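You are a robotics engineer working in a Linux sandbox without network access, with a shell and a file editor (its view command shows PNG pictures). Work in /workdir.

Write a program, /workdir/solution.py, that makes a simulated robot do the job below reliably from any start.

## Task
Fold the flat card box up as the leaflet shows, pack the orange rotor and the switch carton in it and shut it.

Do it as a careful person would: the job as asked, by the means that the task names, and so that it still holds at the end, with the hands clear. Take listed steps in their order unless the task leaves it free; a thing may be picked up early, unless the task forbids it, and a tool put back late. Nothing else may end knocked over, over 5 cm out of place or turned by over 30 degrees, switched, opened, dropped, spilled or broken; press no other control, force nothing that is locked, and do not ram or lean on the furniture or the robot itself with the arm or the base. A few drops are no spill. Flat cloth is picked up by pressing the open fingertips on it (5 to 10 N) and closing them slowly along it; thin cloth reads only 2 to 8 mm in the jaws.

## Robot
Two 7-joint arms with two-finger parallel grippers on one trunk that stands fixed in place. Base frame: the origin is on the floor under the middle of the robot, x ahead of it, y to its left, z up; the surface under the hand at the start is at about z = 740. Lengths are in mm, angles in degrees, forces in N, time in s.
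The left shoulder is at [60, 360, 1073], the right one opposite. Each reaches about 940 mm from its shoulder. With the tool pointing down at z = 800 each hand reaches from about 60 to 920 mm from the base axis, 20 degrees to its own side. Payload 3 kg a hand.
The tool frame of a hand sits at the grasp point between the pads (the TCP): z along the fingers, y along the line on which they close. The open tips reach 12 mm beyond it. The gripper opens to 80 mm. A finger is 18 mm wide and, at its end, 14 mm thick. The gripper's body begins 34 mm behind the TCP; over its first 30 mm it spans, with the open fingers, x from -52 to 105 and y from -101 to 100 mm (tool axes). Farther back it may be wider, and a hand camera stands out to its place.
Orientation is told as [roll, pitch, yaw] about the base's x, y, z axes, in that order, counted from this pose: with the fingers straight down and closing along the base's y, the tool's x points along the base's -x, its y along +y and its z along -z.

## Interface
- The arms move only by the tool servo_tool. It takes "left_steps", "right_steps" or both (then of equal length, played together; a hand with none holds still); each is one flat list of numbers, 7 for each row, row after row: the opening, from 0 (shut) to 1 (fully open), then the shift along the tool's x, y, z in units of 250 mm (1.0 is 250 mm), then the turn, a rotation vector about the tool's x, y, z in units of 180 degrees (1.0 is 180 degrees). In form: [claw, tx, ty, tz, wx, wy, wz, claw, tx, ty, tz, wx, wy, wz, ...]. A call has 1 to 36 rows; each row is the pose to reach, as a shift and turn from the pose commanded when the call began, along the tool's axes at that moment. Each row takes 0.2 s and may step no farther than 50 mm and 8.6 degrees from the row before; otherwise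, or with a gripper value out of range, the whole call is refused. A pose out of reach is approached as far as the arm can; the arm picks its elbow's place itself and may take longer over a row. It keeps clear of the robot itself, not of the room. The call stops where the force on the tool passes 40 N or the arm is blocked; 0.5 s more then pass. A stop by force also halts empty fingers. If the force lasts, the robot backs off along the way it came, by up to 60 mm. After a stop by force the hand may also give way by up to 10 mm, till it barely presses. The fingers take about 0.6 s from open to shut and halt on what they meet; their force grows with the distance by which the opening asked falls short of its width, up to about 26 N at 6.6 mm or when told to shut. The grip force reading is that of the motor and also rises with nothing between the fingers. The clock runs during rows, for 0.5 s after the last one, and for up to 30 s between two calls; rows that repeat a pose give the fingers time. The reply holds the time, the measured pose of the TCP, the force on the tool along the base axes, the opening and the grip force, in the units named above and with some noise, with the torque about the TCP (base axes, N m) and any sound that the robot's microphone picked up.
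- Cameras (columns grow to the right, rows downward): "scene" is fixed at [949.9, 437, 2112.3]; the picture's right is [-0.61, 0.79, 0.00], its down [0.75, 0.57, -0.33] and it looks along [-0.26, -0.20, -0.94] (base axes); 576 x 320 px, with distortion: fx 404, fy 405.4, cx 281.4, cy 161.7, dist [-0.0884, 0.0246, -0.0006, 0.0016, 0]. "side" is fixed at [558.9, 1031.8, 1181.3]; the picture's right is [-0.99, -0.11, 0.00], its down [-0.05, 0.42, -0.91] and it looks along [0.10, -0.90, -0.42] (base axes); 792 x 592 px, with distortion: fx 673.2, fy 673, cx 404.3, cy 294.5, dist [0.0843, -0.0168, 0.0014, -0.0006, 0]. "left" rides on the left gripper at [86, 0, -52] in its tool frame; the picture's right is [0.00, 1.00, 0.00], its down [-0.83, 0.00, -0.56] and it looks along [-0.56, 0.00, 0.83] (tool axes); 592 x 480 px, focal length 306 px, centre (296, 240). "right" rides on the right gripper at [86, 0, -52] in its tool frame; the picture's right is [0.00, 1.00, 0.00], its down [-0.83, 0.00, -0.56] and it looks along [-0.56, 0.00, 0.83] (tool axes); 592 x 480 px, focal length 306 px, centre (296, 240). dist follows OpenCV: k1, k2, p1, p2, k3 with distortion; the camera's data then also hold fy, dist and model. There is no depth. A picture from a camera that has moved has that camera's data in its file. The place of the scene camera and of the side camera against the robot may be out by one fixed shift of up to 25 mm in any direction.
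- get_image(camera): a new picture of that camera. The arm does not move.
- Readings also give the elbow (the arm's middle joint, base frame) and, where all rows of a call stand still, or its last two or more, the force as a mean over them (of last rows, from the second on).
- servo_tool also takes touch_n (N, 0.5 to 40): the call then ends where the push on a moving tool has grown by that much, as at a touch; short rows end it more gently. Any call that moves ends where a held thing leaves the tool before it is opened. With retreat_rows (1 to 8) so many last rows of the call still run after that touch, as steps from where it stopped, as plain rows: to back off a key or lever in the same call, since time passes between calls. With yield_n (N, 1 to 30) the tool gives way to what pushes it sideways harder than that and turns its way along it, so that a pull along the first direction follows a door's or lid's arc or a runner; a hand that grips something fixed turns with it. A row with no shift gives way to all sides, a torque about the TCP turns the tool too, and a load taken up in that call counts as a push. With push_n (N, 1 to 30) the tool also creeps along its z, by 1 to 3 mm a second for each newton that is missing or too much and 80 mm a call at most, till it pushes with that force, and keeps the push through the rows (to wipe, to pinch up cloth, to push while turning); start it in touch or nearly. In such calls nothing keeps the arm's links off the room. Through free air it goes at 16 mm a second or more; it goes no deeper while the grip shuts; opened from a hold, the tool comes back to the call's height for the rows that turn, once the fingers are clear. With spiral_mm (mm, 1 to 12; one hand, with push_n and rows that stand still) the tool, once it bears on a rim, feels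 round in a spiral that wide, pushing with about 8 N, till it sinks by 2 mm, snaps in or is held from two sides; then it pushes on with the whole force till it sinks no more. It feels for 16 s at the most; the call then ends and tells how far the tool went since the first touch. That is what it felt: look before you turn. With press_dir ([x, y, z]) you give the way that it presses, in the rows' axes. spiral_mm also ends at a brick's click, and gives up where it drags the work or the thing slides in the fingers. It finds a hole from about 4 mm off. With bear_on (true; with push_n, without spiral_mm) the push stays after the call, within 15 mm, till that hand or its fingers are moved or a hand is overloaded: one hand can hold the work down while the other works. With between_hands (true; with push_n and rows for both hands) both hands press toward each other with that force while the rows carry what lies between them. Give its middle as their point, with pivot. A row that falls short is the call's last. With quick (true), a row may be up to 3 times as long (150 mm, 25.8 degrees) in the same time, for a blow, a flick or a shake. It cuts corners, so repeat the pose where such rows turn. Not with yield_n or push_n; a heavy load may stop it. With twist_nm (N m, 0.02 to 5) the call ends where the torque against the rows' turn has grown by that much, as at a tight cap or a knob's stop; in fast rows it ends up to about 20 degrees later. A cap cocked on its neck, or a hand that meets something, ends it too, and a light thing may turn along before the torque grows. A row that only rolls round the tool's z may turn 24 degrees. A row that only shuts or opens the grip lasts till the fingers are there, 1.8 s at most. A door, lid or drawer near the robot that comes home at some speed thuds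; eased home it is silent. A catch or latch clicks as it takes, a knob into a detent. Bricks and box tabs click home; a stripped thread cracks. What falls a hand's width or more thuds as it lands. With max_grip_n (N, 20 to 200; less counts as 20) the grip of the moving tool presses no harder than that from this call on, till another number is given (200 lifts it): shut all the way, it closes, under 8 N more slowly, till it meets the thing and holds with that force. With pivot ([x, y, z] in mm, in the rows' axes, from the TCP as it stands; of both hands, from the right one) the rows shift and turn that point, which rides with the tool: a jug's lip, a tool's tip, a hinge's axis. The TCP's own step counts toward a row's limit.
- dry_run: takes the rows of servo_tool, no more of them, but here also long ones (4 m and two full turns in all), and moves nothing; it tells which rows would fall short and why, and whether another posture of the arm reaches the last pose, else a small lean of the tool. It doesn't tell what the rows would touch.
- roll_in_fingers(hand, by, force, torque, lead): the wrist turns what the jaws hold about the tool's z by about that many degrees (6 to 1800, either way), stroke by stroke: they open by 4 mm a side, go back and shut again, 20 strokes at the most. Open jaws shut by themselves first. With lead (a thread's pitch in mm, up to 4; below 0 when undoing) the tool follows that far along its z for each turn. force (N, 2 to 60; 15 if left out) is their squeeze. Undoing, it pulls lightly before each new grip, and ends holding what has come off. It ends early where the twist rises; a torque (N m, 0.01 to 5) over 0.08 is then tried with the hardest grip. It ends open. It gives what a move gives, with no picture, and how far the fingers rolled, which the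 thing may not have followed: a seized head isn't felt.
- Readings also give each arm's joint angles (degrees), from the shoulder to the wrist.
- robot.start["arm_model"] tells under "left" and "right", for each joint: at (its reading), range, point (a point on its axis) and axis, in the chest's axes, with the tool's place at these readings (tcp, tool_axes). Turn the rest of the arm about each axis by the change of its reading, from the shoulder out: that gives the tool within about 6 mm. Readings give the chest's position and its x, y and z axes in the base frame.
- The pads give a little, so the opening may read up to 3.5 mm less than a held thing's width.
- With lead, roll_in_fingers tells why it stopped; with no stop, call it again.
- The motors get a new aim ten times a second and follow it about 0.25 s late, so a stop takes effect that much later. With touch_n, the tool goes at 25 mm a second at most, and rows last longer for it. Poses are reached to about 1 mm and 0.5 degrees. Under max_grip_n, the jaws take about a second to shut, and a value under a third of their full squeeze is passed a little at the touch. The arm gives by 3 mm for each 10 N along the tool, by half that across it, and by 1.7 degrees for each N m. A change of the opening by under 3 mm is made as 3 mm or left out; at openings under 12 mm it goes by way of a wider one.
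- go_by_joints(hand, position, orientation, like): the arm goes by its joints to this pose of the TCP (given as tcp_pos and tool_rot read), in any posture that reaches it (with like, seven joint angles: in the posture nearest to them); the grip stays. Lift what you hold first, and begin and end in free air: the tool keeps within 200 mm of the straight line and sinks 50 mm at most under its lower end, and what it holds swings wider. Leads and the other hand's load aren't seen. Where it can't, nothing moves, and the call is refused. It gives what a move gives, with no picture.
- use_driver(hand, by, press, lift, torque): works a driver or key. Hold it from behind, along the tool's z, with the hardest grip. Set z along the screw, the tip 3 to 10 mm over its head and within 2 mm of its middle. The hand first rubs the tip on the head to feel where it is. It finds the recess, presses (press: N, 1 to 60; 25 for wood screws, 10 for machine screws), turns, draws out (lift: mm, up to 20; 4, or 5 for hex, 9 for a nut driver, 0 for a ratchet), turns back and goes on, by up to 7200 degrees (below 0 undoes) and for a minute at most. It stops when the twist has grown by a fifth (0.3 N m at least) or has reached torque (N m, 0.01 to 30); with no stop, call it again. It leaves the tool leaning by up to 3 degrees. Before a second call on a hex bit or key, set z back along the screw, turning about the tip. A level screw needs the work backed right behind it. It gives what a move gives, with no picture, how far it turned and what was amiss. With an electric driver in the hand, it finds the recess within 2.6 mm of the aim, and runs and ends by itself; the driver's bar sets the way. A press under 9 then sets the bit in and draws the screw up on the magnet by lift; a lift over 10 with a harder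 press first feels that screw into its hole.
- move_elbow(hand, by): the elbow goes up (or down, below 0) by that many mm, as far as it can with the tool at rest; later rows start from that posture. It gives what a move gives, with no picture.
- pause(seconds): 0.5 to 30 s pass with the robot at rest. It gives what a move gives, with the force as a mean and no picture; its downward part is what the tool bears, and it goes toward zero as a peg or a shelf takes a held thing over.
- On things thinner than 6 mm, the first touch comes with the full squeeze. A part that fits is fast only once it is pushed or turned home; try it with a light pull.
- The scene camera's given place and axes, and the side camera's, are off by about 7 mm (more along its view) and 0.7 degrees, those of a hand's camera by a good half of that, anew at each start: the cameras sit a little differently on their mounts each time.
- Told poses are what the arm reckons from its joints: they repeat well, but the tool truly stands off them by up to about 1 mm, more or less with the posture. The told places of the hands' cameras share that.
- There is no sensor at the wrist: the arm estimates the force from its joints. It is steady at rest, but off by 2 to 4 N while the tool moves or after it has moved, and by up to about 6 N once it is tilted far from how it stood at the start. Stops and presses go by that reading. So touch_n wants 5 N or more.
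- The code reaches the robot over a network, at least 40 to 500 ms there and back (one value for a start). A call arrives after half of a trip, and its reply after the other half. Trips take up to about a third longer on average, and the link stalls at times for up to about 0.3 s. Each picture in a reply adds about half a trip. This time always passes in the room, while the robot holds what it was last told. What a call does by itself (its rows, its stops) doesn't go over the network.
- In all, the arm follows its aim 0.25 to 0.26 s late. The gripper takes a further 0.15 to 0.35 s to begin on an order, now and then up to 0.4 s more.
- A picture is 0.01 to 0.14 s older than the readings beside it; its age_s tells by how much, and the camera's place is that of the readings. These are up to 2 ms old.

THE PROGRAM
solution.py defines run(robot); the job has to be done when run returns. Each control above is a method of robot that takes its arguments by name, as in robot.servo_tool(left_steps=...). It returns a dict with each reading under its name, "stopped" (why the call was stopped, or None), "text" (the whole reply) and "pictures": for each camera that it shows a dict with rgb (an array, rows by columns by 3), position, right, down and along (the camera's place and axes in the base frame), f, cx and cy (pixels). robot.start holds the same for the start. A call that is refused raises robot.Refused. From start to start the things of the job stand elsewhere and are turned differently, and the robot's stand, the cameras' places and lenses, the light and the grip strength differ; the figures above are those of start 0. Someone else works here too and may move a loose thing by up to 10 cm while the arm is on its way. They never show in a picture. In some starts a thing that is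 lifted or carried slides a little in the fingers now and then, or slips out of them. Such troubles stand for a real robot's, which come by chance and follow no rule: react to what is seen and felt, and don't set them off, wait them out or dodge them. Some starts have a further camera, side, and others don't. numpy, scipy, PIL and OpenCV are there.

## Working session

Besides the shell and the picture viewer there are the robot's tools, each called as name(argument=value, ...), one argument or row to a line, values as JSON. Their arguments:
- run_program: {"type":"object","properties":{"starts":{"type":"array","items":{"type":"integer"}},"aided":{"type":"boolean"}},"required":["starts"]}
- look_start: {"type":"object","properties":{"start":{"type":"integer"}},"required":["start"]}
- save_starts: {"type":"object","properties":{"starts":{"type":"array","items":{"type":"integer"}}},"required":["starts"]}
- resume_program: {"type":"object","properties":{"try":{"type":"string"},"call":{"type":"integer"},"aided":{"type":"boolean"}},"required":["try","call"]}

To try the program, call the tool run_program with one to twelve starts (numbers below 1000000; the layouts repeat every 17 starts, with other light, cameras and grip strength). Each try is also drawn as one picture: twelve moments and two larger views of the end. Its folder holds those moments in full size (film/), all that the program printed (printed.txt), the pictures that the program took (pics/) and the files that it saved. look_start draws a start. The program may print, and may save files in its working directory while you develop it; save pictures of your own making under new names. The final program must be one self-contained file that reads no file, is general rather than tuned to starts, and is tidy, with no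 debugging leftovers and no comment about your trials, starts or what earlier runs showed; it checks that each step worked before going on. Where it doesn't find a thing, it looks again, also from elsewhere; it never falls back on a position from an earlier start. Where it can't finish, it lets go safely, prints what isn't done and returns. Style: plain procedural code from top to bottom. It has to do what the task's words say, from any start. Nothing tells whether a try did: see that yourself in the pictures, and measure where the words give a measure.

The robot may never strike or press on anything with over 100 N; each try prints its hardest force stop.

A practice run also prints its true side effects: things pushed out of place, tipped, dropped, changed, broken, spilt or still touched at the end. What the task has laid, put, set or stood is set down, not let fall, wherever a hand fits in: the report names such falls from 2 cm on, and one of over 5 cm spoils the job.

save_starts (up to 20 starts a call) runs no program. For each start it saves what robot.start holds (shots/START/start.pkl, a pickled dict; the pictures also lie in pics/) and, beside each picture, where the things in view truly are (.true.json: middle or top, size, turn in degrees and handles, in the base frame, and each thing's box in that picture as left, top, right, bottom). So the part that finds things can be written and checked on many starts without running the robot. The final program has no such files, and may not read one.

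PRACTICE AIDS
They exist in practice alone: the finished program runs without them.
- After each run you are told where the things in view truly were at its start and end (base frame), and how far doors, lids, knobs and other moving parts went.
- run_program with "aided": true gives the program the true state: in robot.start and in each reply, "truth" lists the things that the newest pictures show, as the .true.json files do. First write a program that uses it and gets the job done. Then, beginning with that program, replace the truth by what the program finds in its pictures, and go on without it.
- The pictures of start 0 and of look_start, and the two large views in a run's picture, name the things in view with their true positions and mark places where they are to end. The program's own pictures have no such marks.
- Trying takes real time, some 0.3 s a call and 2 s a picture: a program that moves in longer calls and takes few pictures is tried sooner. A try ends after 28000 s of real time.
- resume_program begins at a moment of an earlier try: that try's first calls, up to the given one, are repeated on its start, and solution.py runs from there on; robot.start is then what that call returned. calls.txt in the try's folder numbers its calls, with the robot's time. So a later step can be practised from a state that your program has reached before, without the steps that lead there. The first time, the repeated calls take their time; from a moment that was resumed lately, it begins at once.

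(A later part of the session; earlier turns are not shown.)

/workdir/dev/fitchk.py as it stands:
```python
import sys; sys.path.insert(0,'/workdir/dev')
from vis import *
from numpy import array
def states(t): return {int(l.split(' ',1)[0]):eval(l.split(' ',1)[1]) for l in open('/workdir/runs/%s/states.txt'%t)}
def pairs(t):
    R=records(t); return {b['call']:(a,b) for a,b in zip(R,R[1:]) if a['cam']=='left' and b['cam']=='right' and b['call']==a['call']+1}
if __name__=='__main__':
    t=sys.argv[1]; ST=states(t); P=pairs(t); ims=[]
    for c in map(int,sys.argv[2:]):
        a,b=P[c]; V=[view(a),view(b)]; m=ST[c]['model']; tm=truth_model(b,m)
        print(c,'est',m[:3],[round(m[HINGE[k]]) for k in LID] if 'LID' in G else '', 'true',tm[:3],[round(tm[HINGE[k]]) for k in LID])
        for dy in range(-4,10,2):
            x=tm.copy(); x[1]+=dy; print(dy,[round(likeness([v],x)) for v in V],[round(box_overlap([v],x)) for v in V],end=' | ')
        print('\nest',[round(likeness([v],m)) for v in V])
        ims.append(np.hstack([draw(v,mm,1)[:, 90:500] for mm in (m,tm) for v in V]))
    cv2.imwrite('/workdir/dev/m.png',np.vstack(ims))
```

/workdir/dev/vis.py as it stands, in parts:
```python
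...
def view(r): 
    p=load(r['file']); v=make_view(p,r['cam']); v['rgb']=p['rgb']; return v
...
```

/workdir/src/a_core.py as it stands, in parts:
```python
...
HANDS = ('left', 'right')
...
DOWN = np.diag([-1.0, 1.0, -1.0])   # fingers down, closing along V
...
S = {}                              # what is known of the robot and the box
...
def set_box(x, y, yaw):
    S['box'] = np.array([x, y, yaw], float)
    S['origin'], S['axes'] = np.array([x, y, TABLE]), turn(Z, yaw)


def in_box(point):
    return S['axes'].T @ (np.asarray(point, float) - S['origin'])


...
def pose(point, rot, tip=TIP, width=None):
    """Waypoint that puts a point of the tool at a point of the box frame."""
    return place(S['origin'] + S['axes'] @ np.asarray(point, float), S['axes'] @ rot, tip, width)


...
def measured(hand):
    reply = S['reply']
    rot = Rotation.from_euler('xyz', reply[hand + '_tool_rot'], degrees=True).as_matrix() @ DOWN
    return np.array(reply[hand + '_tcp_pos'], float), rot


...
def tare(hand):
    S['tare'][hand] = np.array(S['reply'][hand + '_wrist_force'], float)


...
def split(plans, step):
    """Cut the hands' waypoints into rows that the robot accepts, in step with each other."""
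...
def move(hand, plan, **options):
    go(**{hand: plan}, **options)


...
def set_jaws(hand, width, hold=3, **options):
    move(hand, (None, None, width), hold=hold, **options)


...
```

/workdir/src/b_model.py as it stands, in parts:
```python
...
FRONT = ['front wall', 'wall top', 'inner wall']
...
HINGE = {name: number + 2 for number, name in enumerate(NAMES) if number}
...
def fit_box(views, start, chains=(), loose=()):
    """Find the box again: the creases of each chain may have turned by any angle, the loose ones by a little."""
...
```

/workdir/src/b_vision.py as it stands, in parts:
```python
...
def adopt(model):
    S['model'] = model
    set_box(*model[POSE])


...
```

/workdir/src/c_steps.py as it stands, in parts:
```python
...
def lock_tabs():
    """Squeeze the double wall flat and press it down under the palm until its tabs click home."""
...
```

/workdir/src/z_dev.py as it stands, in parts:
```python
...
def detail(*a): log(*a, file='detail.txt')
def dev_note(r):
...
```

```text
truly, parts that move: flat card box back wall turns from 90 (shut) to 0 (open) degrees: -0 at the start, -0.2 to 90.5 on the way, 87.6 at the end; flat card box left back ear turns from 90 (shut) to 0 (open) degrees: 0 at the start, -1.7 to 167.6 on the way, 89.5 at the end; flat card box left side turns from 90 (shut) to 0 (open) degrees: 0 at the start, -1.3 to 135.7 on the way, 89.2 at the end; flat card box lid turns from 90 (shut) to 0 (open) degrees: 0 at the start, -0.1 to 92.1 on the way, 92.1 at the end; flat card box right back ear turns from 90 (shut) to 0 (open) degrees: 0 at the start, -0.3 to 172 on the way, 89.5 at the end; flat card box left lid wing turns from 90 (shut) to 0 (open) degrees: 0 at the start, -0.3 to 166.8 on the way, 88.5 at the end; flat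 card box right side turns from 90 (shut) to 0 (open) degrees: 0 at the start, 0 to 134.4 on the way, 89.2 at the end; flat card box front wall turns from 90 (shut) to 0 (open) degrees: -0 at the start, -0 to 90.5 on the way, 89.5 at the end
The box is folded, packed and shut.

start 111: the program ran to its end; ended at 813 s after 493 calls; force stops 0; side effects: none; picture: runs/109_start111/film.png
truly, at the start (base frame, mm): flat card box middle [655.0, -17.0, 741.0], turned -7.0 degrees; orange rotor middle [915.0, -151.0, 749.0], turned -81.0 degrees; flat card box inside top [655.0, -15.0, 743.0], turned -7.0 degrees; switch carton middle [570.0, -297.0, 749.0], turned 144.0 degrees; flat card box left lid wing middle [574.0, 219.0, 741.0], turned to 0.0 degrees (shut 90.0, open 0.0); flat card box left back ear middle [550.0, 109.0, 741.0], turned to 0.0 degrees (shut 90.0, open 0.0); flat card box lid middle [680.0, 203.0, 741.0], turned to 0.0 degrees (shut 90.0, open 0.0); flat card box back wall middle [668.0, 96.0, 741.0], turned to -0.0 degrees (shut 90.0, open 0.0); flat card box lid flap middle [692.0, 306.0, 741.0], turned to 0.0 degrees (shut 90.0, open 0.0); flat card box left side middle [537.0, -3.0, 741.0], turned to 0.0 degrees (shut 90.0, open 0.0); flat card box left front ear middle [525.0, -115.0, 741.0], turned to -0.0 degrees (shut 90.0, open 0.0); flat card box right lid wing middle [787.0, 194.0, 741.0], turned to 0.0 degrees (shut 90.0, open 0.0); flat card box right back ear middle [785.0, 82.0, 741.0], turned to 0.0 degrees (shut 90.0, open 0.0); flat card box inner wall middle [635.0, -188.0, 741.0], turned to -0.0 degrees (shut 90.0, open 0.0); flat card box wall top middle [639.0, -159.0, 741.0], turned to -0.0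 degrees (shut 90.0, open 0.0); flat card box front wall middle [642.0, -129.0, 741.0], turned to -0.0 degrees (shut 90.0, open 0.0)
truly, at the end (base frame, mm): flat card box middle [599.0, 87.0, 741.0], turned 0.0 degrees; orange rotor middle [637.0, 115.0, 752.0], turned -45.0 degrees; flat card box inside top [599.0, 88.0, 743.0], turned 0.0 degrees; switch carton middle [561.0, 60.0, 752.0], turned -90.0 degrees; flat card box wall top middle [599.0, 3.0, 795.0], turned to 89.3 degrees (shut 90.0, open 0.0); flat card box lid flap middle [599.0, 11.0, 773.0], turned to 87.7 degrees (shut 90.0, open 0.0); flat card box front wall middle [599.0, 0.0, 768.0], turned to 89.5 degrees (shut 90.0, open 0.0); flat card box inner wall middle [599.0, 7.0, 768.0], turned to 90.0 degrees (shut 90.0, open 0.0); flat card box right front ear middle [661.0, 3.0, 768.0], turned to 89.6 degrees (shut 90.0, open 0.0); flat card box left front ear middle [536.0, 3.0, 768.0], turned to 89.6 degrees (shut 90.0, open 0.0); flat card box lid middle [599.0, 94.0, 795.0], turned to 92.0 degrees (shut 90.0, open 0.0); flat card box right lid wing middle [686.0, 90.0, 774.0], turned to 88.4 degrees (shut 90.0, open 0.0); flat card box left lid wing middle [511.0, 90.0, 774.0], turned to 87.9 degrees (shut 90.0, open 0.0); flat card box right side middle [690.0, 87.0, 768.0], turned to 89.2 degrees (shut 90.0, open 0.0); flat card box left side middle [507.0, 86.0, 768.0], turned to 89.2 degrees (shut 90.0, open 0.0); flat card box back wall middle [598.0, 174.0, 768.0], turned to 87.6 degrees (shut 90.0, open 0.0)
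truly, parts that move: flat card box left lid wing turns from 90 (shut) to 0 (open) degrees: 0 at the start, -0.1 to 165 on the way, 87.9 at the end; flat card box left back ear turns from 90 (shut) to 0 (open) degrees: 0 at the start, -1.5 to 168.6 on the way, 89.5 at the end; flat card box lid turns from 90 (shut) to 0 (open) degrees: 0 at the start, -1.4 to 92 on the way, 92 at the end; flat card box back wall turns from 90 (shut) to 0 (open) degrees: -0 at the start, -0.1 to 90.5 on the way, 87.6 at the end; flat card box lid flap turns from 90 (shut) to 0 (open) degrees: 0 at the start, 0 to 111.4 on the way, 87.7 at the end; flat card box left side turns from 90 (shut) to 0 (open) degrees: 0 at the start, -0.6 to 135.5 on the way, 89.2 at the end; flat card box left front ear turns from 90 (shut) to 0 (open) degrees: -0 at the start, -1.5 to 164.7 on the way, 89.6 at the end; flat card box right lid wing turns from 90 (shut) to 0 (open) degrees: 0 at the start, 0 to 167.5 on the way, 88.4 at the end
The box is folded, packed and shut.
```

```bash
cd /workdir; head -3 runs/109_start91/calls.txt | cut -c1-200; grep -n -i "click\|stop" runs/109_start91/calls.txt | cut -c1-160 | head; awk '$3!="servo_tool"{printf "%s:%s:%s ", $1,$2,$3}' runs/109_start91/calls.txt | cut -c1-1500; echo; ls runs/109_start91
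```

```text
1 1.1 s servo_tool
2 4.7 s servo_tool
3 5.0 s get_image
1:1.1:s 2:4.7:s 3:5.0:s 4:5.4:s 5:10.2:s 6:12.4:s 7:14.4:s 8:16.0:s 9:17.4:s 10:18.6:s 11:20.6:s 12:22.2:s 13:23.6:s 14:24.8:s 15:29.3:s 16:30.9:s 17:32.7:s 18:34.3:s 19:34.7:s 20:35.1:s 21:36.5:s 22:37.7:s 23:38.0:s 24:38.4:s 25:42.1:s 26:42.3:s 27:42.7:s 28:44.1:s 29:47.4:s 30:48.9:s 31:51.1:s 32:51.4:s 33:52.7:s 34:54.6:s 35:56.4:s 36:57.9:s 37:59.9:s 38:60.2:s 39:60.6:s 40:62.4:s 41:64.6:s 42:64.9:s 43:66.2:s 44:68.4:s 45:72.6:s 46:73.9:s 47:75.7:s 48:77.7:s 49:79.8:s 50:81.4:s 51:82.6:s 52:82.9:s 53:84.2:s 54:86.6:s 55:86.9:s 56:87.3:s 57:89.8:s 58:91.8:s 59:93.4:s 60:94.5:s 61:95.7:s 62:97.7:s 63:99.3:s 64:100.6:s 65:101.8:s 66:105.0:s 67:106.7:s 68:108.5:s 69:110.1:s 70:110.4:s 71:110.8:s 72:114.1:s 73:115.1:s 74:116.6:s 75:118.4:s 76:119.8:s 77:121.1:s 78:122.3:s 79:123.5:s 80:124.9:s 81:127.6:s 82:129.2:s 83:131.0:s 84:132.4:s 85:136.6:s 86:138.6:s 87:140.4:s 88:143.1:s 89:143.3:s 90:143.8:s 91:146.8:s 92:147.8:s 93:149.3:s 94:151.1:s 95:152.5:s 96:153.9:s 97:154.8:s 98:156.2:s 99:158.8:s 100:160.4:s 101:162.2:s 102:163.6:s 103:165.0:s 104:169.3:s 105:171.3:s 106:173.1:s 107:175.4:s 108:175.7:s 109:176.1:s 110:179.2:s 111:180.7:s 112:182.1:s 113:189.8:s 114:191.7:s 115:193.5:s 116:194.8:s 117:197.6:s 118:197.9:s 119:198.2:s 120:200.8:s 121:202.4:s 122:204.3:s 123:205.7:s 124:206.9:s 125:209.2:s 126:211.9:s 127:215.5:s 128:217.9:s 129:221.5:s 130:223.0:s 131:225.4:s 132:227.0:s 133:228.9:s 134:230.7:s 135:232.3:s 136:232.6:s 137:233.0:s 138:235.3:s 139:236.9:s 140:238

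calls.txt
film
film.png
pics
printed.txt
solution.py
```

View /workdir/runs/109_start91/film.png

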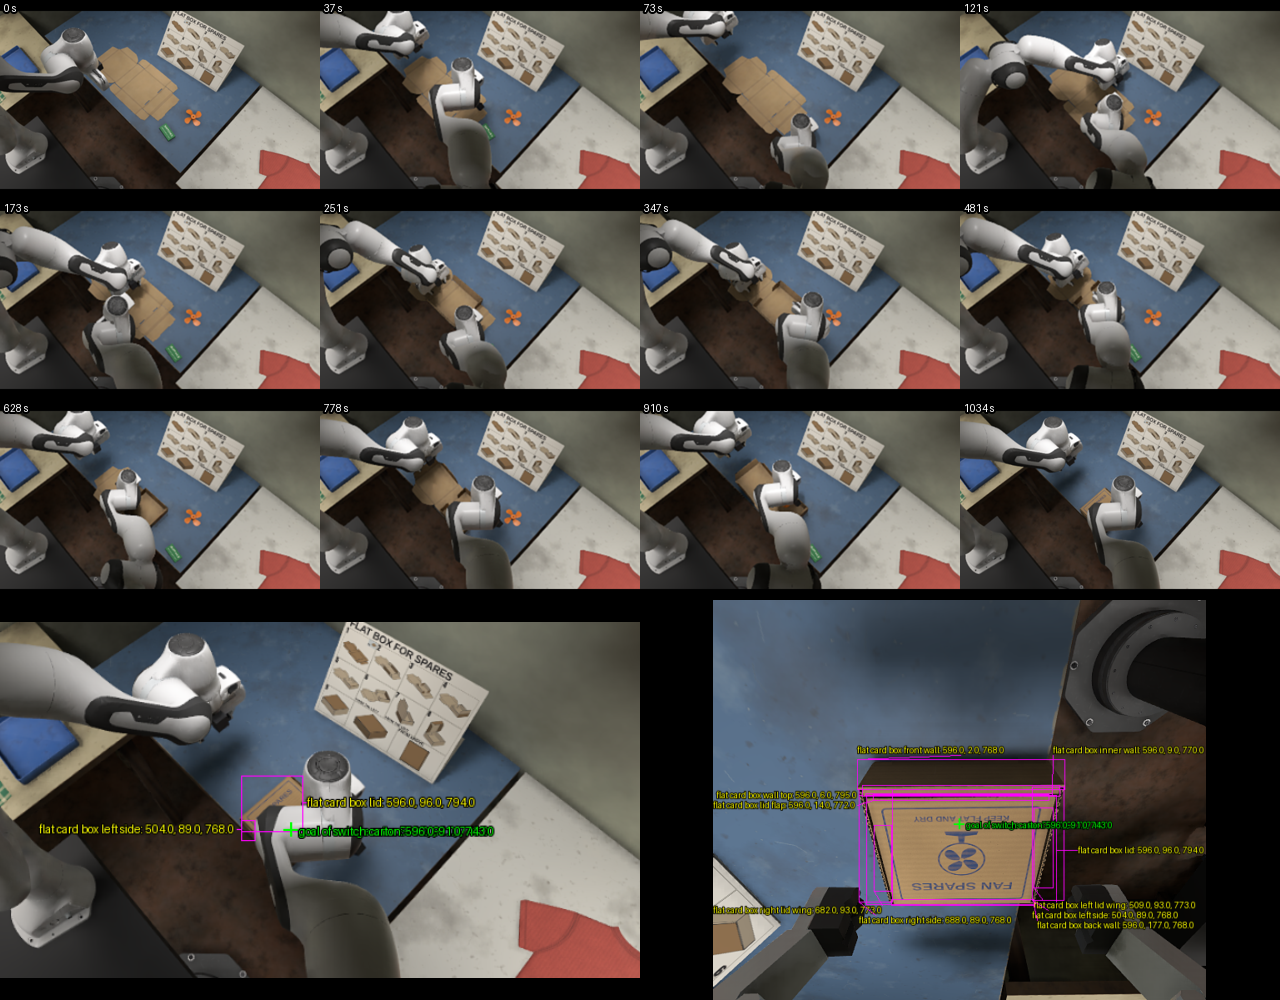

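```bash
cd /workdir; ./mk vision; grep -c . solution.py
```

```text
1340
```

run_program(
  starts=[91],
  aided=true,
)

```text
start 91: the program ran to its end; ended at 959 s after 503 calls; force stops 0; side effects: none; picture: runs/110_start91/film.png
truly, at the start (base frame, mm): flat card box middle [696.0, 204.0, 741.0], turned 1.0 degrees; orange rotor middle [760.0, -114.0, 749.0], turned -116.0 degrees; flat card box inside top [696.0, 205.0, 743.0], turned 1.0 degrees; switch carton middle [602.0, -73.0, 749.0], turned -101.0 degrees; flat card box left back ear middle [577.0, 314.0, 741.0], turned to 0.0 degrees (shut 90.0, open 0.0); flat card box left side middle [578.0, 202.0, 741.0], turned to 0.0 degrees (shut 90.0, open 0.0); flat card box left lid wing middle [585.0, 427.0, 741.0], turned to 0.0 degrees (shut 90.0, open 0.0); flat card box left front ear middle [580.0, 89.0, 741.0], turned to -0.0 degrees (shut 90.0, open 0.0); flat card box back wall middle [695.0, 317.0, 741.0], turned to -0.0 degrees (shut 90.0, open 0.0); flat card box lid middle [693.0, 425.0, 741.0], turned to 0.0 degrees (shut 90.0, open 0.0); flat card box front wall middle [698.0, 90.0, 741.0], turned to -0.0 degrees (shut 90.0, open 0.0); flat card box wall top middle [699.0, 61.0, 741.0], turned to -0.0 degrees (shut 90.0, open 0.0); flat card box inner wall middle [699.0, 31.0, 741.0], turned to -0.0 degrees (shut 90.0, open 0.0); red t-shirt middle [754.0, -760.0, 742.0], its own corners (two of the hem, then the upper outer ends) [[494.0, -943.0, 742.0], [494.0, -578.0, 743.0], [881.0, -486.0, 743.0], [881.0, -1035.0, 743.0]], the middle of its top edge [978.0, -760.0, 742.0], 100% lying open; flat card box right back ear middle [813.0, 318.0, 741.0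], turned to 0.0 degrees (shut 90.0, open 0.0); flat card box lid flap middle [691.0, 528.0, 741.0], turned to 0.0 degrees (shut 90.0, open 0.0)
truly, at the end (base frame, mm): flat card box middle [596.0, 87.0, 741.0], turned 0.0 degrees; orange rotor middle [634.0, 117.0, 752.0], turned -44.0 degrees; flat card box inside top [596.0, 89.0, 743.0], turned 0.0 degrees; switch carton middle [556.0, 60.0, 752.0], turned -90.0 degrees; flat card box wall top middle [596.0, 3.0, 795.0], turned to 89.5 degrees (shut 90.0, open 0.0); flat card box lid flap middle [596.0, 12.0, 773.0], turned to 87.4 degrees (shut 90.0, open 0.0); flat card box front wall middle [596.0, 0.0, 768.0], turned to 89.5 degrees (shut 90.0, open 0.0); flat card box inner wall middle [596.0, 7.0, 768.0], turned to 89.7 degrees (shut 90.0, open 0.0); flat card box left front ear middle [534.0, 3.0, 768.0], turned to 89.6 degrees (shut 90.0, open 0.0); flat card box right front ear middle [659.0, 4.0, 768.0], turned to 89.6 degrees (shut 90.0, open 0.0); flat card box lid middle [596.0, 94.0, 795.0], turned to 92.3 degrees (shut 90.0, open 0.0); flat card box left lid wing middle [509.0, 91.0, 774.0], turned to 88.5 degrees (shut 90.0, open 0.0); flat card box right lid wing middle [683.0, 91.0, 774.0], turned to 90.1 degrees (shut 90.0, open 0.0); flat card box left side middle [504.0, 87.0, 768.0], turned to 89.3 degrees (shut 90.0, open 0.0); flat card box right side middle [688.0, 87.0, 768.0], turned to 89.3 degrees (shut 90.0, open 0.0); flat card box back wall middle [596.0, 175.0, 768.0], turned to 87.6 degrees (shut 90.0, open 0.0)
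truly, parts that move: flat card box left back ear turns from 90 (shut) to 0 (open) degrees: 0 at the start, -2.2 to 168.1 on the way, 89.5 at the end; flat card box left side turns from 90 (shut) to 0 (open) degrees: 0 at the start, -0.6 to 136.2 on the way, 89.3 at the end; flat card box left lid wing turns from 90 (shut) to 0 (open) degrees: 0 at the start, -0.2 to 165.5 on the way, 88.5 at the end; flat card box left front ear turns from 90 (shut) to 0 (open) degrees: -0 at the start, -2.2 to 163.7 on the way, 89.6 at the end; flat card box back wall turns from 90 (shut) to 0 (open) degrees: -0 at the start, -0.2 to 90.5 on the way, 87.6 at the end; flat card box lid turns from 90 (shut) to 0 (open) degrees: 0 at the start, -1 to 92.3 on the way, 92.3 at the end; flat card box front wall turns from 90 (shut) to 0 (open) degrees: -0 at the start, -0.2 to 90.5 on the way, 89.5 at the end; flat card box wall top turns from 90 (shut) to 0 (open) degrees: -0 at the start, -0.2 to 98.3 on the way, 89.5 at the end
packing the rotor: the rotor is not in the fingers
The box is folded, packed and shut.
```

```bash
cd /workdir; cp dev/final_107.py solution.py; dev/S; dev/RR 110_start91 1 600 130 | sed -n '/== creasfrontwall/,/rocked/p' | head -70
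```

```text
# 110_start91 box 698 204 1.2 e 1.6 0.4 0.2 rotor 766 -109 20 carton 601 -73 83 edge 504
TROUBLE packing the rotor the rotor is not in the fingers
packirotor #433 box 597 91 0.4 e 0.1 1.8 0.2 
packirotor #450 box 597 90 0.3 e 0.1 0.3 0.1 
shuttlid #503 box 596 87 0.4 e -0.2 0.2 0.4 bw=88/88 lid=92/92 flap=122/87 
== creasfrontwall box 599 148 2.2 e 0.5 1.0 0.3 fw=36/34 wt=18/17 
ears held L(-3 0 23) R -1 -214 130.3 F 1 1 1 | 0 -1 y2 Ns=90 Fs=89
l0 L(-3 0 23) R 0 -202 40.0 F 2 -2 1 w42 | 0 -1 y2 
l85 L(-2 1 23) R 0 -96 77.0 F 3 -4 2 w42 | 0 -1 y2 t1 FF=90 fw=90 wt=30 iw=12
psi25 L(-1 0 22) R 0 -78 60.8 F 3 -5 3 w42 | 0 -1 y2 NF=91 wt=51 iw=16
eased L(1 0 18) R 1 -68 42.6 F 2 -3 5 w43 | 1 0 y2 wt=91
B z30 w38 L(2 0 17) R 1 -69 36.0 F 1 -6 11 w38 | 1 0 y2 Fs=90 wt=97 iw=24
 >> row 5 (right hand): the held thing left the tool
B z24 w30 L(0 -2 21) R 1 -72 28.0 F 0 -1 6 w29 | 1 2 y2 Ns=92 Fs=92 NB=94 FB=92 wt=98 iw=45
 >> row 3 (right hand): the held thing left the tool
B z15 w27 L(1 -1 21) R 1 -74 17.9 F 2 -3 7 w26 | 1 1 y1 FB=90 iw=58
B z14 w22 L(0 0 1) R 0 -74 15.9 F -1 -1 6 w23 | -1 3 y2 Ns=90 Fs=90 NF=90 NB=91 FB=89 fw=89 wt=94 iw=67
B z14 w17 L(0 1 0) R 0 -77 16.0 F 2 1 4 w19 | -1 2 y2 wt=80 iw=86
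 >> row 4 (right hand): the held thing left the tool
B z13 w13 L(0 0 1) R 1 -80 14.2 F 0 2 3 w12 | 0 2 y2 Ns=88 Fs=88 wt=70 iw=107
z15 w13.0 L(0 0 0) R 1 -81 15.2 F 0 1 0 w12 | 0 1 y2 
z15 w7.5 L(0 1 1) R 1 -81 15.0 F 1 0 1 w9 | 0 3 y2 wt=72 iw=108
z4 w7.5 L(0 1 1) R 1 -80 14.2 F -5 -3 20 w9 | 1 3 y2 
z0 w7.5 L(0 1 1) R 2 -80 13.4 F -8 -5 27 w9 | 1 4 y2 fw=90 wt=77 iw=103
 >> heard: click, click
z1 w13.0 L(0 0 0) R 2 -79 9.9 F -3 0 17 w13 | 1 4 y2 Ns=89 Fs=89 wt=89 iw=90
z9 w13.2 L(1 0 0) R 1 -81 10.0 F 0 1 4 w13 | 0 3 y2 
z15 w16.0 L(0 0 0) R 1 -81 15.3 F 1 0 0 w16 | 0 3 y2 
z-1 w16.0 L(0 0 0) R 2 -80 9.9 F -5 -2 19 w16 | 1 3 y2 
== foldiandlockifrontwall box 600 152 2.5 e 0.6 0.9 0.3 Ns=88/89 Fs=90/89 fw=88/90 wt=98/89 iw=89/90 
== sliditraywithireach box 595 92 0.1 e 0.1 0.5 0.3 wt=90/89 
rocked R 1 170 11.8 F 1 0 1 w50 | 0 -1 y0 
```

```bash
cd /workdir; awk '$4=="get_image"{printf "%s@%s ", $1,$2}' runs/109_start91/calls.txt; echo; awk 'NR>1 && $2>440 && $2<640{printf "%s:%.1f ", $1,$2-p} {p=$2}' runs/109_start91/calls.txt; cat runs/109_start91/printed.txt
```

```text
3@5.0 4@5.4 19@34.7 20@35.1 23@38.0 24@38.4 26@42.3 27@42.7 32@51.4 38@60.2 39@60.6 42@64.9 52@82.9 55@86.9 56@87.3 70@110.4 71@110.8 89@143.3 90@143.8 108@175.7 109@176.1 118@197.9 119@198.2 136@232.6 137@233.0 154@265.6 155@266.0 173@301.7 174@302.2 192@336.8 193@337.2 212@373.4 213@373.8 226@404.3 227@404.7 314@596.6 315@597.0 323@617.7 324@618.1 353@671.9 354@672.3 371@712.7 372@713.1 403@777.3 404@777.7 437@845.3 438@845.6 460@888.4 461@888.8 464@895.0 477@921.1 478@921.5 480@924.8 483@929.4 496@954.9 497@955.3 499@958.6 530@1033.6 531@1034.0 
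244:2.2 245:2.7 246:1.2 247:1.8 248:1.8 249:1.0 250:1.4 251:2.0 252:2.4 253:1.3 254:2.0 255:1.6 256:2.1 257:2.5 258:2.0 259:2.7 260:2.0 261:1.8 262:1.8 263:3.8 264:2.1 265:3.2 266:2.0 267:1.8 268:1.8 269:3.2 270:2.0 271:2.8 272:2.0 273:1.8 274:1.8 275:4.0 276:2.1 277:3.4 278:2.1 279:1.8 280:1.8 281:1.9 282:1.0 283:2.2 284:2.1 285:3.0 286:2.0 287:1.8 288:1.8 289:3.9 290:2.2 291:3.4 292:2.0 293:1.8 294:1.9 295:3.7 296:2.2 297:2.8 298:2.1 299:1.8 300:1.7 301:3.6 302:2.1 303:3.2 304:1.9 305:2.4 306:1.8 307:2.5 308:2.2 309:3.2 310:1.7 311:2.2 312:1.8 313:3.4 314:0.3 315:0.4 316:5.8 317:2.0 318:2.6 319:2.7 320:2.1 321:1.7 322:3.4 323:0.4 324:0.4 325:2.8 326:1.8 327:2.0 328:1.4 329:1.9 330:1.4 331:1.4 332:1.3 333:1.3 334:1.2 335:1.4 336:3.1 moving the carton aside: stopped in row 6 (right hand): the force on the tool changed by as much as was asked; the commanded pose now lies on the row's line, as far along as the tool got
The box is folded, packed and shut.
```

```bash
cd /workdir; C=$(grep -m1 creasfrontwall runs/110_start91/log.txt | grep -o '#[0-9]*' | tr -d '#'); cat > src/extra.py <<E
STATE91 = $(grep "^$C " runs/110_start91/states.txt | cut -d' ' -f2-)
def start91(robot):
    S.update(robot=robot, reply=robot.start, clicks=0, tare={}, items={})
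    S['aim'] = {hand: (*measured(hand), 13.0 if hand == 'right' else 52.0) for hand in HANDS}
    S.update(STATE91); dev_note(robot.start); adopt(S['model'])
    p, R = measured('left'); detail('left', in_box(p + R[:, 2] * 12), np.degrees(np.arctan2(R[1, 1], R[0, 1])), S['box'])
    yaw = np.degrees(np.arctan2(R[1, 1], R[0, 1])); set_box(*S['box'][:2], yaw)
    q = in_box(p + R[:, 2] * 12); o = S['origin'] + S['axes'] @ [q[0], q[1] - 145, 0]; set_box(o[0], o[1], yaw); detail(S['box'])
    st('start')
E
cat >> src/extra.py <<'E'
def run(robot):
    start91(robot)
    lock_tabs()
    st('end')
E
./mk vision
```

```text
(no output)
```

resume_program(
  try="109_start91",
  call=256,
  aided=true,
)

```text
start 91: the program ran to its end; ended at 587 s after 55 calls; force stops 1, the hardest at 40 N; side effects: none; picture: runs/111_start91/film.png
truly, at the start (base frame, mm): flat card box middle [696.0, 204.0, 741.0], turned 1.0 degrees; orange rotor middle [760.0, -114.0, 749.0], turned -116.0 degrees; flat card box inside top [696.0, 205.0, 743.0], turned 1.0 degrees; switch carton middle [602.0, -73.0, 749.0], turned -101.0 degrees; flat card box left back ear middle [577.0, 314.0, 741.0], turned to 0.0 degrees (shut 90.0, open 0.0); flat card box left side middle [578.0, 202.0, 741.0], turned to 0.0 degrees (shut 90.0, open 0.0); flat card box left lid wing middle [585.0, 427.0, 741.0], turned to 0.0 degrees (shut 90.0, open 0.0); flat card box left front ear middle [580.0, 89.0, 741.0], turned to -0.0 degrees (shut 90.0, open 0.0); flat card box back wall middle [695.0, 317.0, 741.0], turned to -0.0 degrees (shut 90.0, open 0.0); flat card box lid middle [693.0, 425.0, 741.0], turned to 0.0 degrees (shut 90.0, open 0.0); flat card box front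 wall middle [698.0, 90.0, 741.0], turned to -0.0 degrees (shut 90.0, open 0.0); flat card box wall top middle [699.0, 61.0, 741.0], turned to -0.0 degrees (shut 90.0, open 0.0); flat card box inner wall middle [699.0, 31.0, 741.0], turned to -0.0 degrees (shut 90.0, open 0.0); red t-shirt middle [754.0, -760.0, 742.0], its own corners (two of the hem, then the upper outer ends) [[494.0, -943.0, 742.0], [494.0, -578.0, 743.0], [881.0, -486.0, 743.0], [881.0, -1035.0, 743.0]], the middle of its top edge [978.0, -760.0, 742.0], 100% lying open; flat card box right back ear middle [813.0, 318.0, 741.0], turned to 0.0 degrees (shut 90.0, open 0.0); flat card box lid flap middle [691.0, 528.0, 741.0], turned to 0.0 degrees (shut 90.0, open 0.0)
truly, at the end (base frame, mm): flat card box middle [601.0, 150.0, 742.0], turned 2.0 degrees; orange rotor middle [760.0, -114.0, 749.0], turned -116.0 degrees; flat card box inside top [601.0, 152.0, 743.0], turned 2.0 degrees; switch carton middle [546.0, -170.0, 749.0], turned -100.0 degrees; flat card box front wall middle [605.0, 64.0, 768.0], turned to 89.5 degrees (shut 90.0, open 0.0); flat card box inner wall middle [604.0, 71.0, 769.0], turned to 97.9 degrees (shut 90.0, open 0.0); flat card box wall top middle [605.0, 67.0, 795.0], turned to 81.2 degrees (shut 90.0, open 0.0); flat card box left front ear middle [542.0, 65.0, 769.0], turned to 89.6 degrees (shut 90.0, open 0.0); flat card box right front ear middle [667.0, 69.0, 769.0], turned to 89.6 degrees (shut 90.0, open 0.0); flat card box back wall middle [597.0, 264.0, 742.0], turned to -0.0 degrees (shut 90.0, open 0.0); flat card box left back ear middle [535.0, 233.0, 769.0], turned to 86.6 degrees (shut 90.0, open 0.0); flat card box right back ear middle [661.0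, 235.0, 769.0], turned to 91.0 degrees (shut 90.0, open 0.0); flat card box left side middle [509.0, 147.0, 768.0], turned to 88.9 degrees (shut 90.0, open 0.0); flat card box right side middle [693.0, 154.0, 768.0], turned to 88.9 degrees (shut 90.0, open 0.0); flat card box lid middle [593.0, 371.0, 741.0], turned to 0.0 degrees (shut 90.0, open 0.0); flat card box left lid wing middle [485.0, 371.0, 742.0], turned to 0.1 degrees (shut 90.0, open 0.0)
truly, parts that move: flat card box left back ear turns from 90 (shut) to 0 (open) degrees: 0 at the start, -2.2 to 171.1 on the way, 86.6 at the end; flat card box left side turns from 90 (shut) to 0 (open) degrees: 0 at the start, -0.8 to 136.1 on the way, 88.9 at the end; flat card box left lid wing turns from 90 (shut) to 0 (open) degrees: 0 at the start, 0 to 0.1 on the way, 0.1 at the end; flat card box left front ear turns from 90 (shut) to 0 (open) degrees: -0 at the start, -2.2 to 161.6 on the way, 89.6 at the end; flat card box back wall turns from 90 (shut) to 0 (open) degrees: -0 at the start, -0.8 to 1.1 on the way, -0 at the end; flat card box lid turns from 90 (shut) to 0 (open) degrees: 0 at the start, -0.3 to 1.3 on the way, 0 at the end; flat card box front wall turns from 90 (shut) to 0 (open) degrees: -0 at the start, -0 to 90.8 on the way, 89.5 at the end; flat card box wall top turns from 90 (shut) to 0 (open) degrees: -0 at the start, -0.2 to 81.2 on the way, 81.2 at the end
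```

```bash
cd /workdir; cp dev/final_107.py solution.py; dev/RR 111_start91 1 80 130 | sed -E 's/L\([-0-9 ]+\) //'
```

```text
left [ 0.5 143.3 98.7] 2.3294040597984833 [599.5 148.3 2.2]
[600.4 146.7 2.3]
start R 0 -81 13.4 F 0 1 4 w14 | 1 0 y2 Ns=88 Fs=88 NF=90 FF=90 NB=88 FB=92 fw=90 wt=61 iw=113
z15 w13.0 R 0 -81 14.4 F 0 0 1 w13 | 0 0 y2 iw=114
z15 w7.5 R 0 -81 14.3 F 0 0 1 w9 | 0 2 y2 iw=118
z4 w7.5 R 0 -81 13.9 F -4 -4 20 w9 | 0 2 y2 
z0 w7.5 R 1 -80 12.4 F -5 -5 24 w9 | 1 3 y2 wt=65 iw=115
z1 w13.0 R 1 -79 11.9 F -3 -3 22 w14 | 1 3 y2 wt=69 iw=107
z-1 w13.0 R 1 -79 11.9 F -6 -6 25 w13 | 1 3 y2 
z19 w13.0 R -1 -81 18.4 F 1 0 1 w13 | 0 0 y2 t2 wt=63 iw=111
z19 w6.0 R -1 -81 18.0 F 1 0 1 w9 | 0 2 y2 iw=116
z4 w6.0 R 0 -80 12.9 F -5 -4 20 w9 | 0 3 y2 
z0 w6.0 R 0 -80 12.8 F -9 -7 28 w9 | 0 3 y2 
z1 w13.0 R 0 -78 11.9 F -5 -2 22 w13 | 0 3 y2 wt=69 iw=106
z-1 w13.0 R 1 -78 11.9 F -7 -4 25 w13 | 0 3 y2 
z15 w13.0 R -1 -81 14.1 F 0 2 0 w13 | 0 1 y2 wt=62 iw=112
z15 w8.5 R -1 -81 14.0 F 0 1 0 w9 | 0 3 y2 wt=64 iw=116
z4 w8.5 R 0 -80 13.3 F -5 -4 20 w9 | 0 3 y2 
z0 w8.5 R 0 -80 12.3 F -8 -5 26 w9 | 0 3 y2 
z1 w13.0 R 1 -79 11.8 F -6 -4 21 w13 | 0 3 y2 wt=69 iw=108
z-1 w13.0 R 1 -79 11.8 F -7 -4 24 w13 | 0 3 y2 
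z22 w13.0 R -1 -81 21.4 F 0 0 -1 w13 | -1 0 y2 t2 wt=63 iw=111 bw=1 lid=1
z22 w5.0 R -1 -81 21.0 F 0 -1 -1 w9 | -1 2 y2 iw=116 bw=-1 lid=-0
z4 w5.0 R 0 -80 13.0 F -6 -3 21 w9 | 0 3 y2 
z0 w5.0 R 0 -80 13.0 F -9 -6 29 w9 | 0 3 y2 
z1 w13.0 R 1 -79 12.0 F -3 0 20 w14 | 0 2 y2 wt=71 iw=102
z-1 w13.0 R 1 -79 12.0 F -7 -2 25 w14 | 1 2 y2 
 >> row 8 (right hand): the held thing left the tool
z17 w13.0 R 0 -81 16.6 F 1 -1 -1 w12 | 0 0 y2 t1 wt=69 iw=107 bw=1
z17 w6.0 R 0 -82 16.5 F 0 0 0 w9 | 0 2 y2 wt=71 iw=109 bw=-0
z4 w6.0 R 1 -81 12.0 F -4 -4 17 w9 | 1 2 y2 
z0 w6.0 R 1 -81 12.0 F -6 -5 24 w9 | 1 3 y2 
z1 w13.0 R 2 -80 11.9 F -4 -3 20 w13 | 1 2 y2 wt=69
z-1 w13.0 R 2 -79 11.9 F -6 -5 25 w13 | 1 2 y2 
z22 w13.0 R 0 -81 21.9 F 1 1 -1 w13 | 0 0 y2 t2 wt=65 bw=1 lid=1
z22 w5.0 R 0 -81 21.6 F 1 1 0 w9 | 0 2 y2 t1 wt=70 iw=110 bw=-1 lid=-0
z4 w5.0 R 1 -81 12.6 F -4 -3 18 w9 | 1 2 y2 
z0 w5.0 R 1 -80 12.6 F -7 -5 26 w9 | 1 2 y2 
 >> row 4 (right hand): the force on the tool passed its limit at 40 N 
 >> row 3 (right hand): the held thing left the tool
z15 w13.0 R 0 -81 14.6 F 1 -1 0 w12 | -1 0 y3 t1 wt=68 iw=108 bw=0
z15 w7.5 R 0 -82 14.4 F 0 0 1 w9 | 0 1 y2 wt=70 iw=110
z4 w7.5 R 1 -81 12.4 F -4 -3 18 w9 | 1 2 y2 
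z0 w7.5 R 1 -80 12.4 F -5 -6 25 w9 | 1 2 y2 
z1 w13.0 R 1 -79 11.8 F -5 -2 21 w13 | 1 2 y2 NF=90 FF=90 wt=69 iw=107
z-1 w13.0 R 1 -79 11.8 F -5 -3 24 w13 | 1 2 y2 
z19 w13.0 R 0 -81 18.5 F 1 1 0 w13 | 0 0 y2 t2 wt=66 iw=109 lid=1
z19 w6.0 R 0 -81 18.2 F 1 1 0 w9 | 0 2 y2 NF=90 FF=90 wt=71 bw=-1 lid=-0
z4 w6.0 R 1 -81 12.6 F -4 -3 17 w9 | 0 3 y2 
z0 w6.0 R 1 -81 12.5 F -8 -6 25 w9 | 0 3 y2 
 >> heard: click, click
z1 w13.0 R 2 -79 10.7 F -1 -2 19 w13 | 2 3 y2 NB=87 FB=91 wt=80 iw=100
z9 w13.2 R 1 -80 10.9 F 1 1 4 w13 | 1 3 y2 
z15 w16.0 R 0 -81 15.0 F 1 1 1 w16 | 1 3 y2 
z-1 w16.0 R 1 -79 10.5 F -6 -3 23 w16 | 1 3 y2 Ns=89 Fs=89 wt=81 iw=98
end R 0 -81 16.0 F 0 1 0 w70 | 1 3 y2 
```

```bash
cd /workdir; cat > /tmp/q.py <<'E'
import sys; sys.path.insert(0,'/workdir/dev')
from fitchk import *
ST=states('110_start91'); L=[l for l in open('/workdir/runs/110_start91/log.txt') if l.startswith('foldinearback')][0]
m=ST[int(re.search(r'#(\d+)',L).group(1))]['model']
fs=[f[:-4] for f in sorted(glob.glob('/workdir/runs/109_start91/pics/*.png')) if '/000_' not in f]
calls=[int(l.split()[0]) for l in open('/workdir/runs/109_start91/calls.txt') if 'get_image' in l]
F=dict(zip(calls,fs)); print(len(calls),len(fs))
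for c in (212,226):
    V=[view(dict(file=F[c+i],cam=h)) for i,h in enumerate(('left','right'))]
    m=fit_box(V,m,[FRONT]); print(c,m[:3],[round(m[HINGE[k]]) for k in FRONT])
E
python3 /tmp/q.py; grep -E "turniup|creasfront" runs/110_start91/log.txt runs/107*/log.txt | cut -c6-120; for d in runs/105_* runs/107_* runs/092_*; do echo -n "$(basename $d) "; grep -E "^(eased|B z30|B z15|B z13)" $d/detail.txt | head -4 | grep -o "R [-0-9]* [-0-9]* [-0-9.]* F [-0-9]* [-0-9]* [-0-9]* w[0-9]*" | awk '{printf "z%s F%s w%s | ", $4,$8,$9}'; echo; done
```

```text
59 59
212 [599.4 145.7   2.2] [0, -1, 17]
226 [599.8 146.4   2.2] [34, 18, 0]
110_start91/log.txt:turniupfrontstrip #197 t=356 box 599 147 2.1 e 0.4 1.2 0.2 wt=19/14 iw=0/6 
110_start91/log.txt:creasfrontwall #211 t=387 box 599 148 2.2 e 0.5 1.0 0.3 fw=36/34 wt=18/17 
107_start84/log.txt:turniupfrontstrip #198 t=331 box 490 162 1.9 iw=16 
107_start84/log.txt:creasfrontwall #213 t=363 box 490 163 1.9 fw=35 
107_start85/log.txt:turniupfrontstrip #202 t=344 box 594 146 2.1 wt=20 
107_start85/log.txt:creasfrontwall #216 t=374 box 594 147 2.0 fw=37 wt=-1 iw=16 
107_start86/log.txt:turniupfrontstrip #180 t=291 box 471 173 1.3 iw=17 
107_start86/log.txt:creasfrontwall #194 t=320 box 472 173 1.3 fw=34 
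107_start87/log.txt:turniupfrontstrip #196 t=330 box 551 148 1.6 wt=20 
107_start87/log.txt:creasfrontwall #210 t=361 box 551 148 1.5 fw=36 wt=-1 iw=19 
107_start88/log.txt:turniupfrontstrip #203 t=349 box 598 146 2.5 wt=20 
107_start88/log.txt:creasfrontwall #218 t=381 box 599 147 2.4 fw=35 
107_start89/log.txt:turniupfrontstrip #181 t=325 box 494 158 2.0 wt=18 
107_start89/log.txt:creasfrontwall #195 t=356 box 494 159 2.0 fw=35 wt=0 iw=19 
105_start79 z42.9 F6 ww42 | z33.3 F6 ww38 | z18.4 F10 ww27 | z15.1 F7 ww20 | 
105_start80 z44.0 F7 ww42 | z34.4 F5 ww38 | z15.8 F4 ww28 | z15.2 F4 ww20 | 
105_start81 z42.0 F4 ww41 | z34.9 F6 ww38 | z17.9 F5 ww27 | z16.4 F6 ww18 | 
105_start82 z42.7 F5 ww42 | z35.1 F8 ww39 | z18.3 F4 ww26 | z16.6 F5 ww18 | 
105_start83 z43.0 F4 ww42 | z35.4 F8 ww39 | z15.2 F3 ww27 | z14.1 F7 ww18 | 
105_start94 z43.3 F5 ww42 | z35.4 F8 ww39 | z15.4 F4 ww27 | z13.6 F6 ww18 | 
107_start84 z42.4 F4 ww42 | z34.0 F6 ww38 | z17.6 F2 ww27 | z16.5 F6 ww17 | 
107_start85 z42.7 F3 ww42 | z34.9 F5 ww38 | z17.7 F3 ww27 | z15.8 F5 ww18 | 
107_start86 z41.8 F4 ww42 | z34.6 F8 ww39 | z17.5 F7 ww27 | z15.5 F6 ww21 | 
107_start87 z42.8 F2 ww42 | z35.1 F6 ww38 | z18.3 F5 ww25 | z16.1 F4 ww17 | 
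107_start88 z42.3 F3 ww42 | z36.3 F7 ww39 | z17.2 F4 ww25 | z16.3 F6 ww19 | 
107_start89 z42.9 F7 ww42 | z35.9 F10 ww39 | z19.6 F9 ww26 | z16.2 F7 ww17 | 
092_start62 z42.1 F3 ww42 | z34.7 F7 ww38 | z17.2 F4 ww27 | z13.8 F3 ww14 | 
092_start63 z43.2 F7 ww42 | z33.7 F4 ww38 | z17.2 F2 ww26 | z16.3 F6 ww15 | 
092_start64 z42.6 F7 ww42 | z34.4 F5 ww39 | z16.0 F1 ww28 | z15.5 F6 ww22 | 
092_start65 z41.7 F5 ww42 | z33.4 F6 ww38 | z16.7 F6 ww26 | z14.7 F6 ww15 | 
092_start66 z42.4 F7 ww42 | z34.4 F8 ww38 | z16.0 F3 ww27 | z15.2 F6 ww16 | 
092_start67 z43.0 F5 ww42 | z36.0 F8 ww38 | z19.1 F8 ww27 | z15.3 F5 ww16 | 
092_start68 z43.8 F5 ww43 | z36.9 F9 ww38 | z20.5 F10 ww26 | z15.8 F4 ww15 | 
092_start69 z42.5 F6 ww42 | z34.8 F6 ww38 | z16.8 F4 ww26 | z15.6 F6 ww14 | 
092_start70 z42.8 F5 ww42 | z34.8 F6 ww38 | z18.1 F4 ww26 | z12.6 F0 ww13 | 
092_start72 z42.6 F7 ww42 | z34.0 F8 ww38 | z17.5 F6 ww26 | z16.1 F9 ww15 | 
```

```bash
cd /workdir; tail -3 runs/111_start91/calls.txt; python3 - <<'E'
s=open('/workdir/src/extra.py').read()
s=s[:s.index('def run(robot)')]+'''def run(robot):
    start91(robot)
    S['aim']['right'] = (*measured('right'), 70.0)
    tare('right')
    for z, w in ((15, 16), (-1, 16), (-3, 16), (-4.5, 16), (-6, 16), (15, 16)):
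        try:
            move('right', pose([0, -81, z], DOWN, width=w), step=2, hold=4)
        except Trouble: pass
        st('z%.1f' % z)
    set_jaws('right', 70, hold=4)
    st('end')
'''
open('/workdir/src/extra.py','w').write(s)
E
./mk vision
```

```text
309 582.9 s servo_tool
310 584.6 s servo_tool
311 587.0 s servo_tool
```

resume_program(
  try="111_start91",
  call=311,
  aided=true,
)

```text
start 91: the program ran to its end; ended at 604 s after 7 calls; force stops 1, the hardest at 40 N; side effects: none; picture: runs/112_start91/film.png
truly, at the start (base frame, mm): flat card box middle [696.0, 204.0, 741.0], turned 1.0 degrees; orange rotor middle [760.0, -114.0, 749.0], turned -116.0 degrees; flat card box inside top [696.0, 205.0, 743.0], turned 1.0 degrees; switch carton middle [602.0, -73.0, 749.0], turned -101.0 degrees; flat card box left back ear middle [577.0, 314.0, 741.0], turned to 0.0 degrees (shut 90.0, open 0.0); flat card box left side middle [578.0, 202.0, 741.0], turned to 0.0 degrees (shut 90.0, open 0.0); flat card box left lid wing middle [585.0, 427.0, 741.0], turned to 0.0 degrees (shut 90.0, open 0.0); flat card box left front ear middle [580.0, 89.0, 741.0], turned to -0.0 degrees (shut 90.0, open 0.0); flat card box back wall middle [695.0, 317.0, 741.0], turned to -0.0 degrees (shut 90.0, open 0.0); flat card box lid middle [693.0, 425.0, 741.0], turned to 0.0 degrees (shut 90.0, open 0.0); flat card box front wall middle [698.0, 90.0, 741.0], turned to -0.0 degrees (shut 90.0, open 0.0); flat card box wall top middle [699.0, 61.0, 741.0], turned to -0.0 degrees (shut 90.0, open 0.0); flat card box inner wall middle [699.0, 31.0, 741.0], turned to -0.0 degrees (shut 90.0, open 0.0); red t-shirt middle [754.0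, -760.0, 742.0], its own corners (two of the hem, then the upper outer ends) [[494.0, -943.0, 742.0], [494.0, -578.0, 743.0], [881.0, -486.0, 743.0], [881.0, -1035.0, 743.0]], the middle of its top edge [978.0, -760.0, 742.0], 100% lying open; flat card box right back ear middle [813.0, 318.0, 741.0], turned to 0.0 degrees (shut 90.0, open 0.0); flat card box lid flap middle [691.0, 528.0, 741.0], turned to 0.0 degrees (shut 90.0, open 0.0)
truly, at the end (base frame, mm): flat card box middle [601.0, 150.0, 742.0], turned 2.0 degrees; orange rotor middle [760.0, -114.0, 749.0], turned -116.0 degrees; flat card box inside top [601.0, 152.0, 743.0], turned 2.0 degrees; switch carton middle [546.0, -170.0, 749.0], turned -100.0 degrees; flat card box front wall middle [605.0, 64.0, 768.0], turned to 89.5 degrees (shut 90.0, open 0.0); flat card box inner wall middle [604.0, 71.0, 769.0], turned to 90.9 degrees (shut 90.0, open 0.0); flat card box wall top middle [605.0, 67.0, 795.0], turned to 88.3 degrees (shut 90.0, open 0.0); flat card box left front ear middle [542.0, 65.0, 768.0], turned to 89.6 degrees (shut 90.0, open 0.0); flat card box back wall middle [597.0, 264.0, 742.0], turned to -0.0 degrees (shut 90.0, open 0.0); flat card box left back ear middle [536.0, 233.0, 768.0], turned to 86.6 degrees (shut 90.0, open 0.0); flat card box right back ear middle [661.0, 235.0, 768.0], turned to 91.0 degrees (shut 90.0, open 0.0); flat card box left side middle [510.0, 147.0, 768.0], turned to 89.2 degrees (shut 90.0, open 0.0); flat card box right side middle [693.0, 154.0, 768.0], turned to 89.2 degrees (shut 90.0, open 0.0); flat card box lid middle [593.0, 372.0, 741.0], turned to 0.0 degrees (shut 90.0, open 0.0); flat card box left lid wing middle [485.0, 371.0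, 742.0], turned to 0.1 degrees (shut 90.0, open 0.0); flat card box right lid wing middle [700.0, 379.0, 742.0], turned to 0.1 degrees (shut 90.0, open 0.0)
truly, parts that move: flat card box left back ear turns from 90 (shut) to 0 (open) degrees: 0 at the start, 0 to 87.5 on the way, 86.6 at the end; flat card box left side turns from 90 (shut) to 0 (open) degrees: 0 at the start, 0 to 89.2 on the way, 89.2 at the end; flat card box left lid wing turns from 90 (shut) to 0 (open) degrees: 0 at the start, 0 to 0.1 on the way, 0.1 at the end; flat card box left front ear turns from 90 (shut) to 0 (open) degrees: -0 at the start, -0 to 90.5 on the way, 89.6 at the end; flat card box back wall turns from 90 (shut) to 0 (open) degrees: -0 at the start, -0.8 to 1.1 on the way, -0 at the end; flat card box lid turns from 90 (shut) to 0 (open) degrees: 0 at the start, -0.3 to 1.3 on the way, 0 at the end; flat card box front wall turns from 90 (shut) to 0 (open) degrees: -0 at the start, -0 to 90.5 on the way, 89.5 at the end; flat card box wall top turns from 90 (shut) to 0 (open) degrees: -0 at the start, -0 to 88.4 on the way, 88.3 at the end
```

```bash
cd /workdir; cp dev/final_107.py solution.py; dev/RR 112_start91 1 80 130 | sed -E 's/L\([-0-9 ]+\) //'
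```

```text
left [ -0.2 143.2 99.3] 2.3294040597984833 [599.5 148.3 2.2]
[599.7 146.5 2.3]
start R 0 -81 16.0 F 0 1 0 w70 | 1 3 y2 Ns=89 Fs=89 NF=90 NB=87 FB=91 fw=90 wt=81 iw=98
z15.0 R 0 -81 15.2 F 0 1 1 w16 | 1 3 y2 
z-1.0 R 1 -79 10.5 F -5 -2 24 w16 | 1 3 y2 fw=90 wt=82 iw=97
z-3.0 R 1 -79 10.0 F -6 -3 26 w16 | 1 3 y2 wt=87 iw=93
z-4.5 R 1 -79 9.8 F -7 -4 28 w16 | 3 4 y2 wt=88 iw=91
z-6.0 R 1 -79 9.8 F -9 -6 32 w16 | 3 4 y2 
z15.0 R -1 -81 15.0 F 1 -1 1 w16 | 1 3 y2 fw=90
end R -1 -81 15.0 F 1 -1 1 w70 | 1 3 y2 
```

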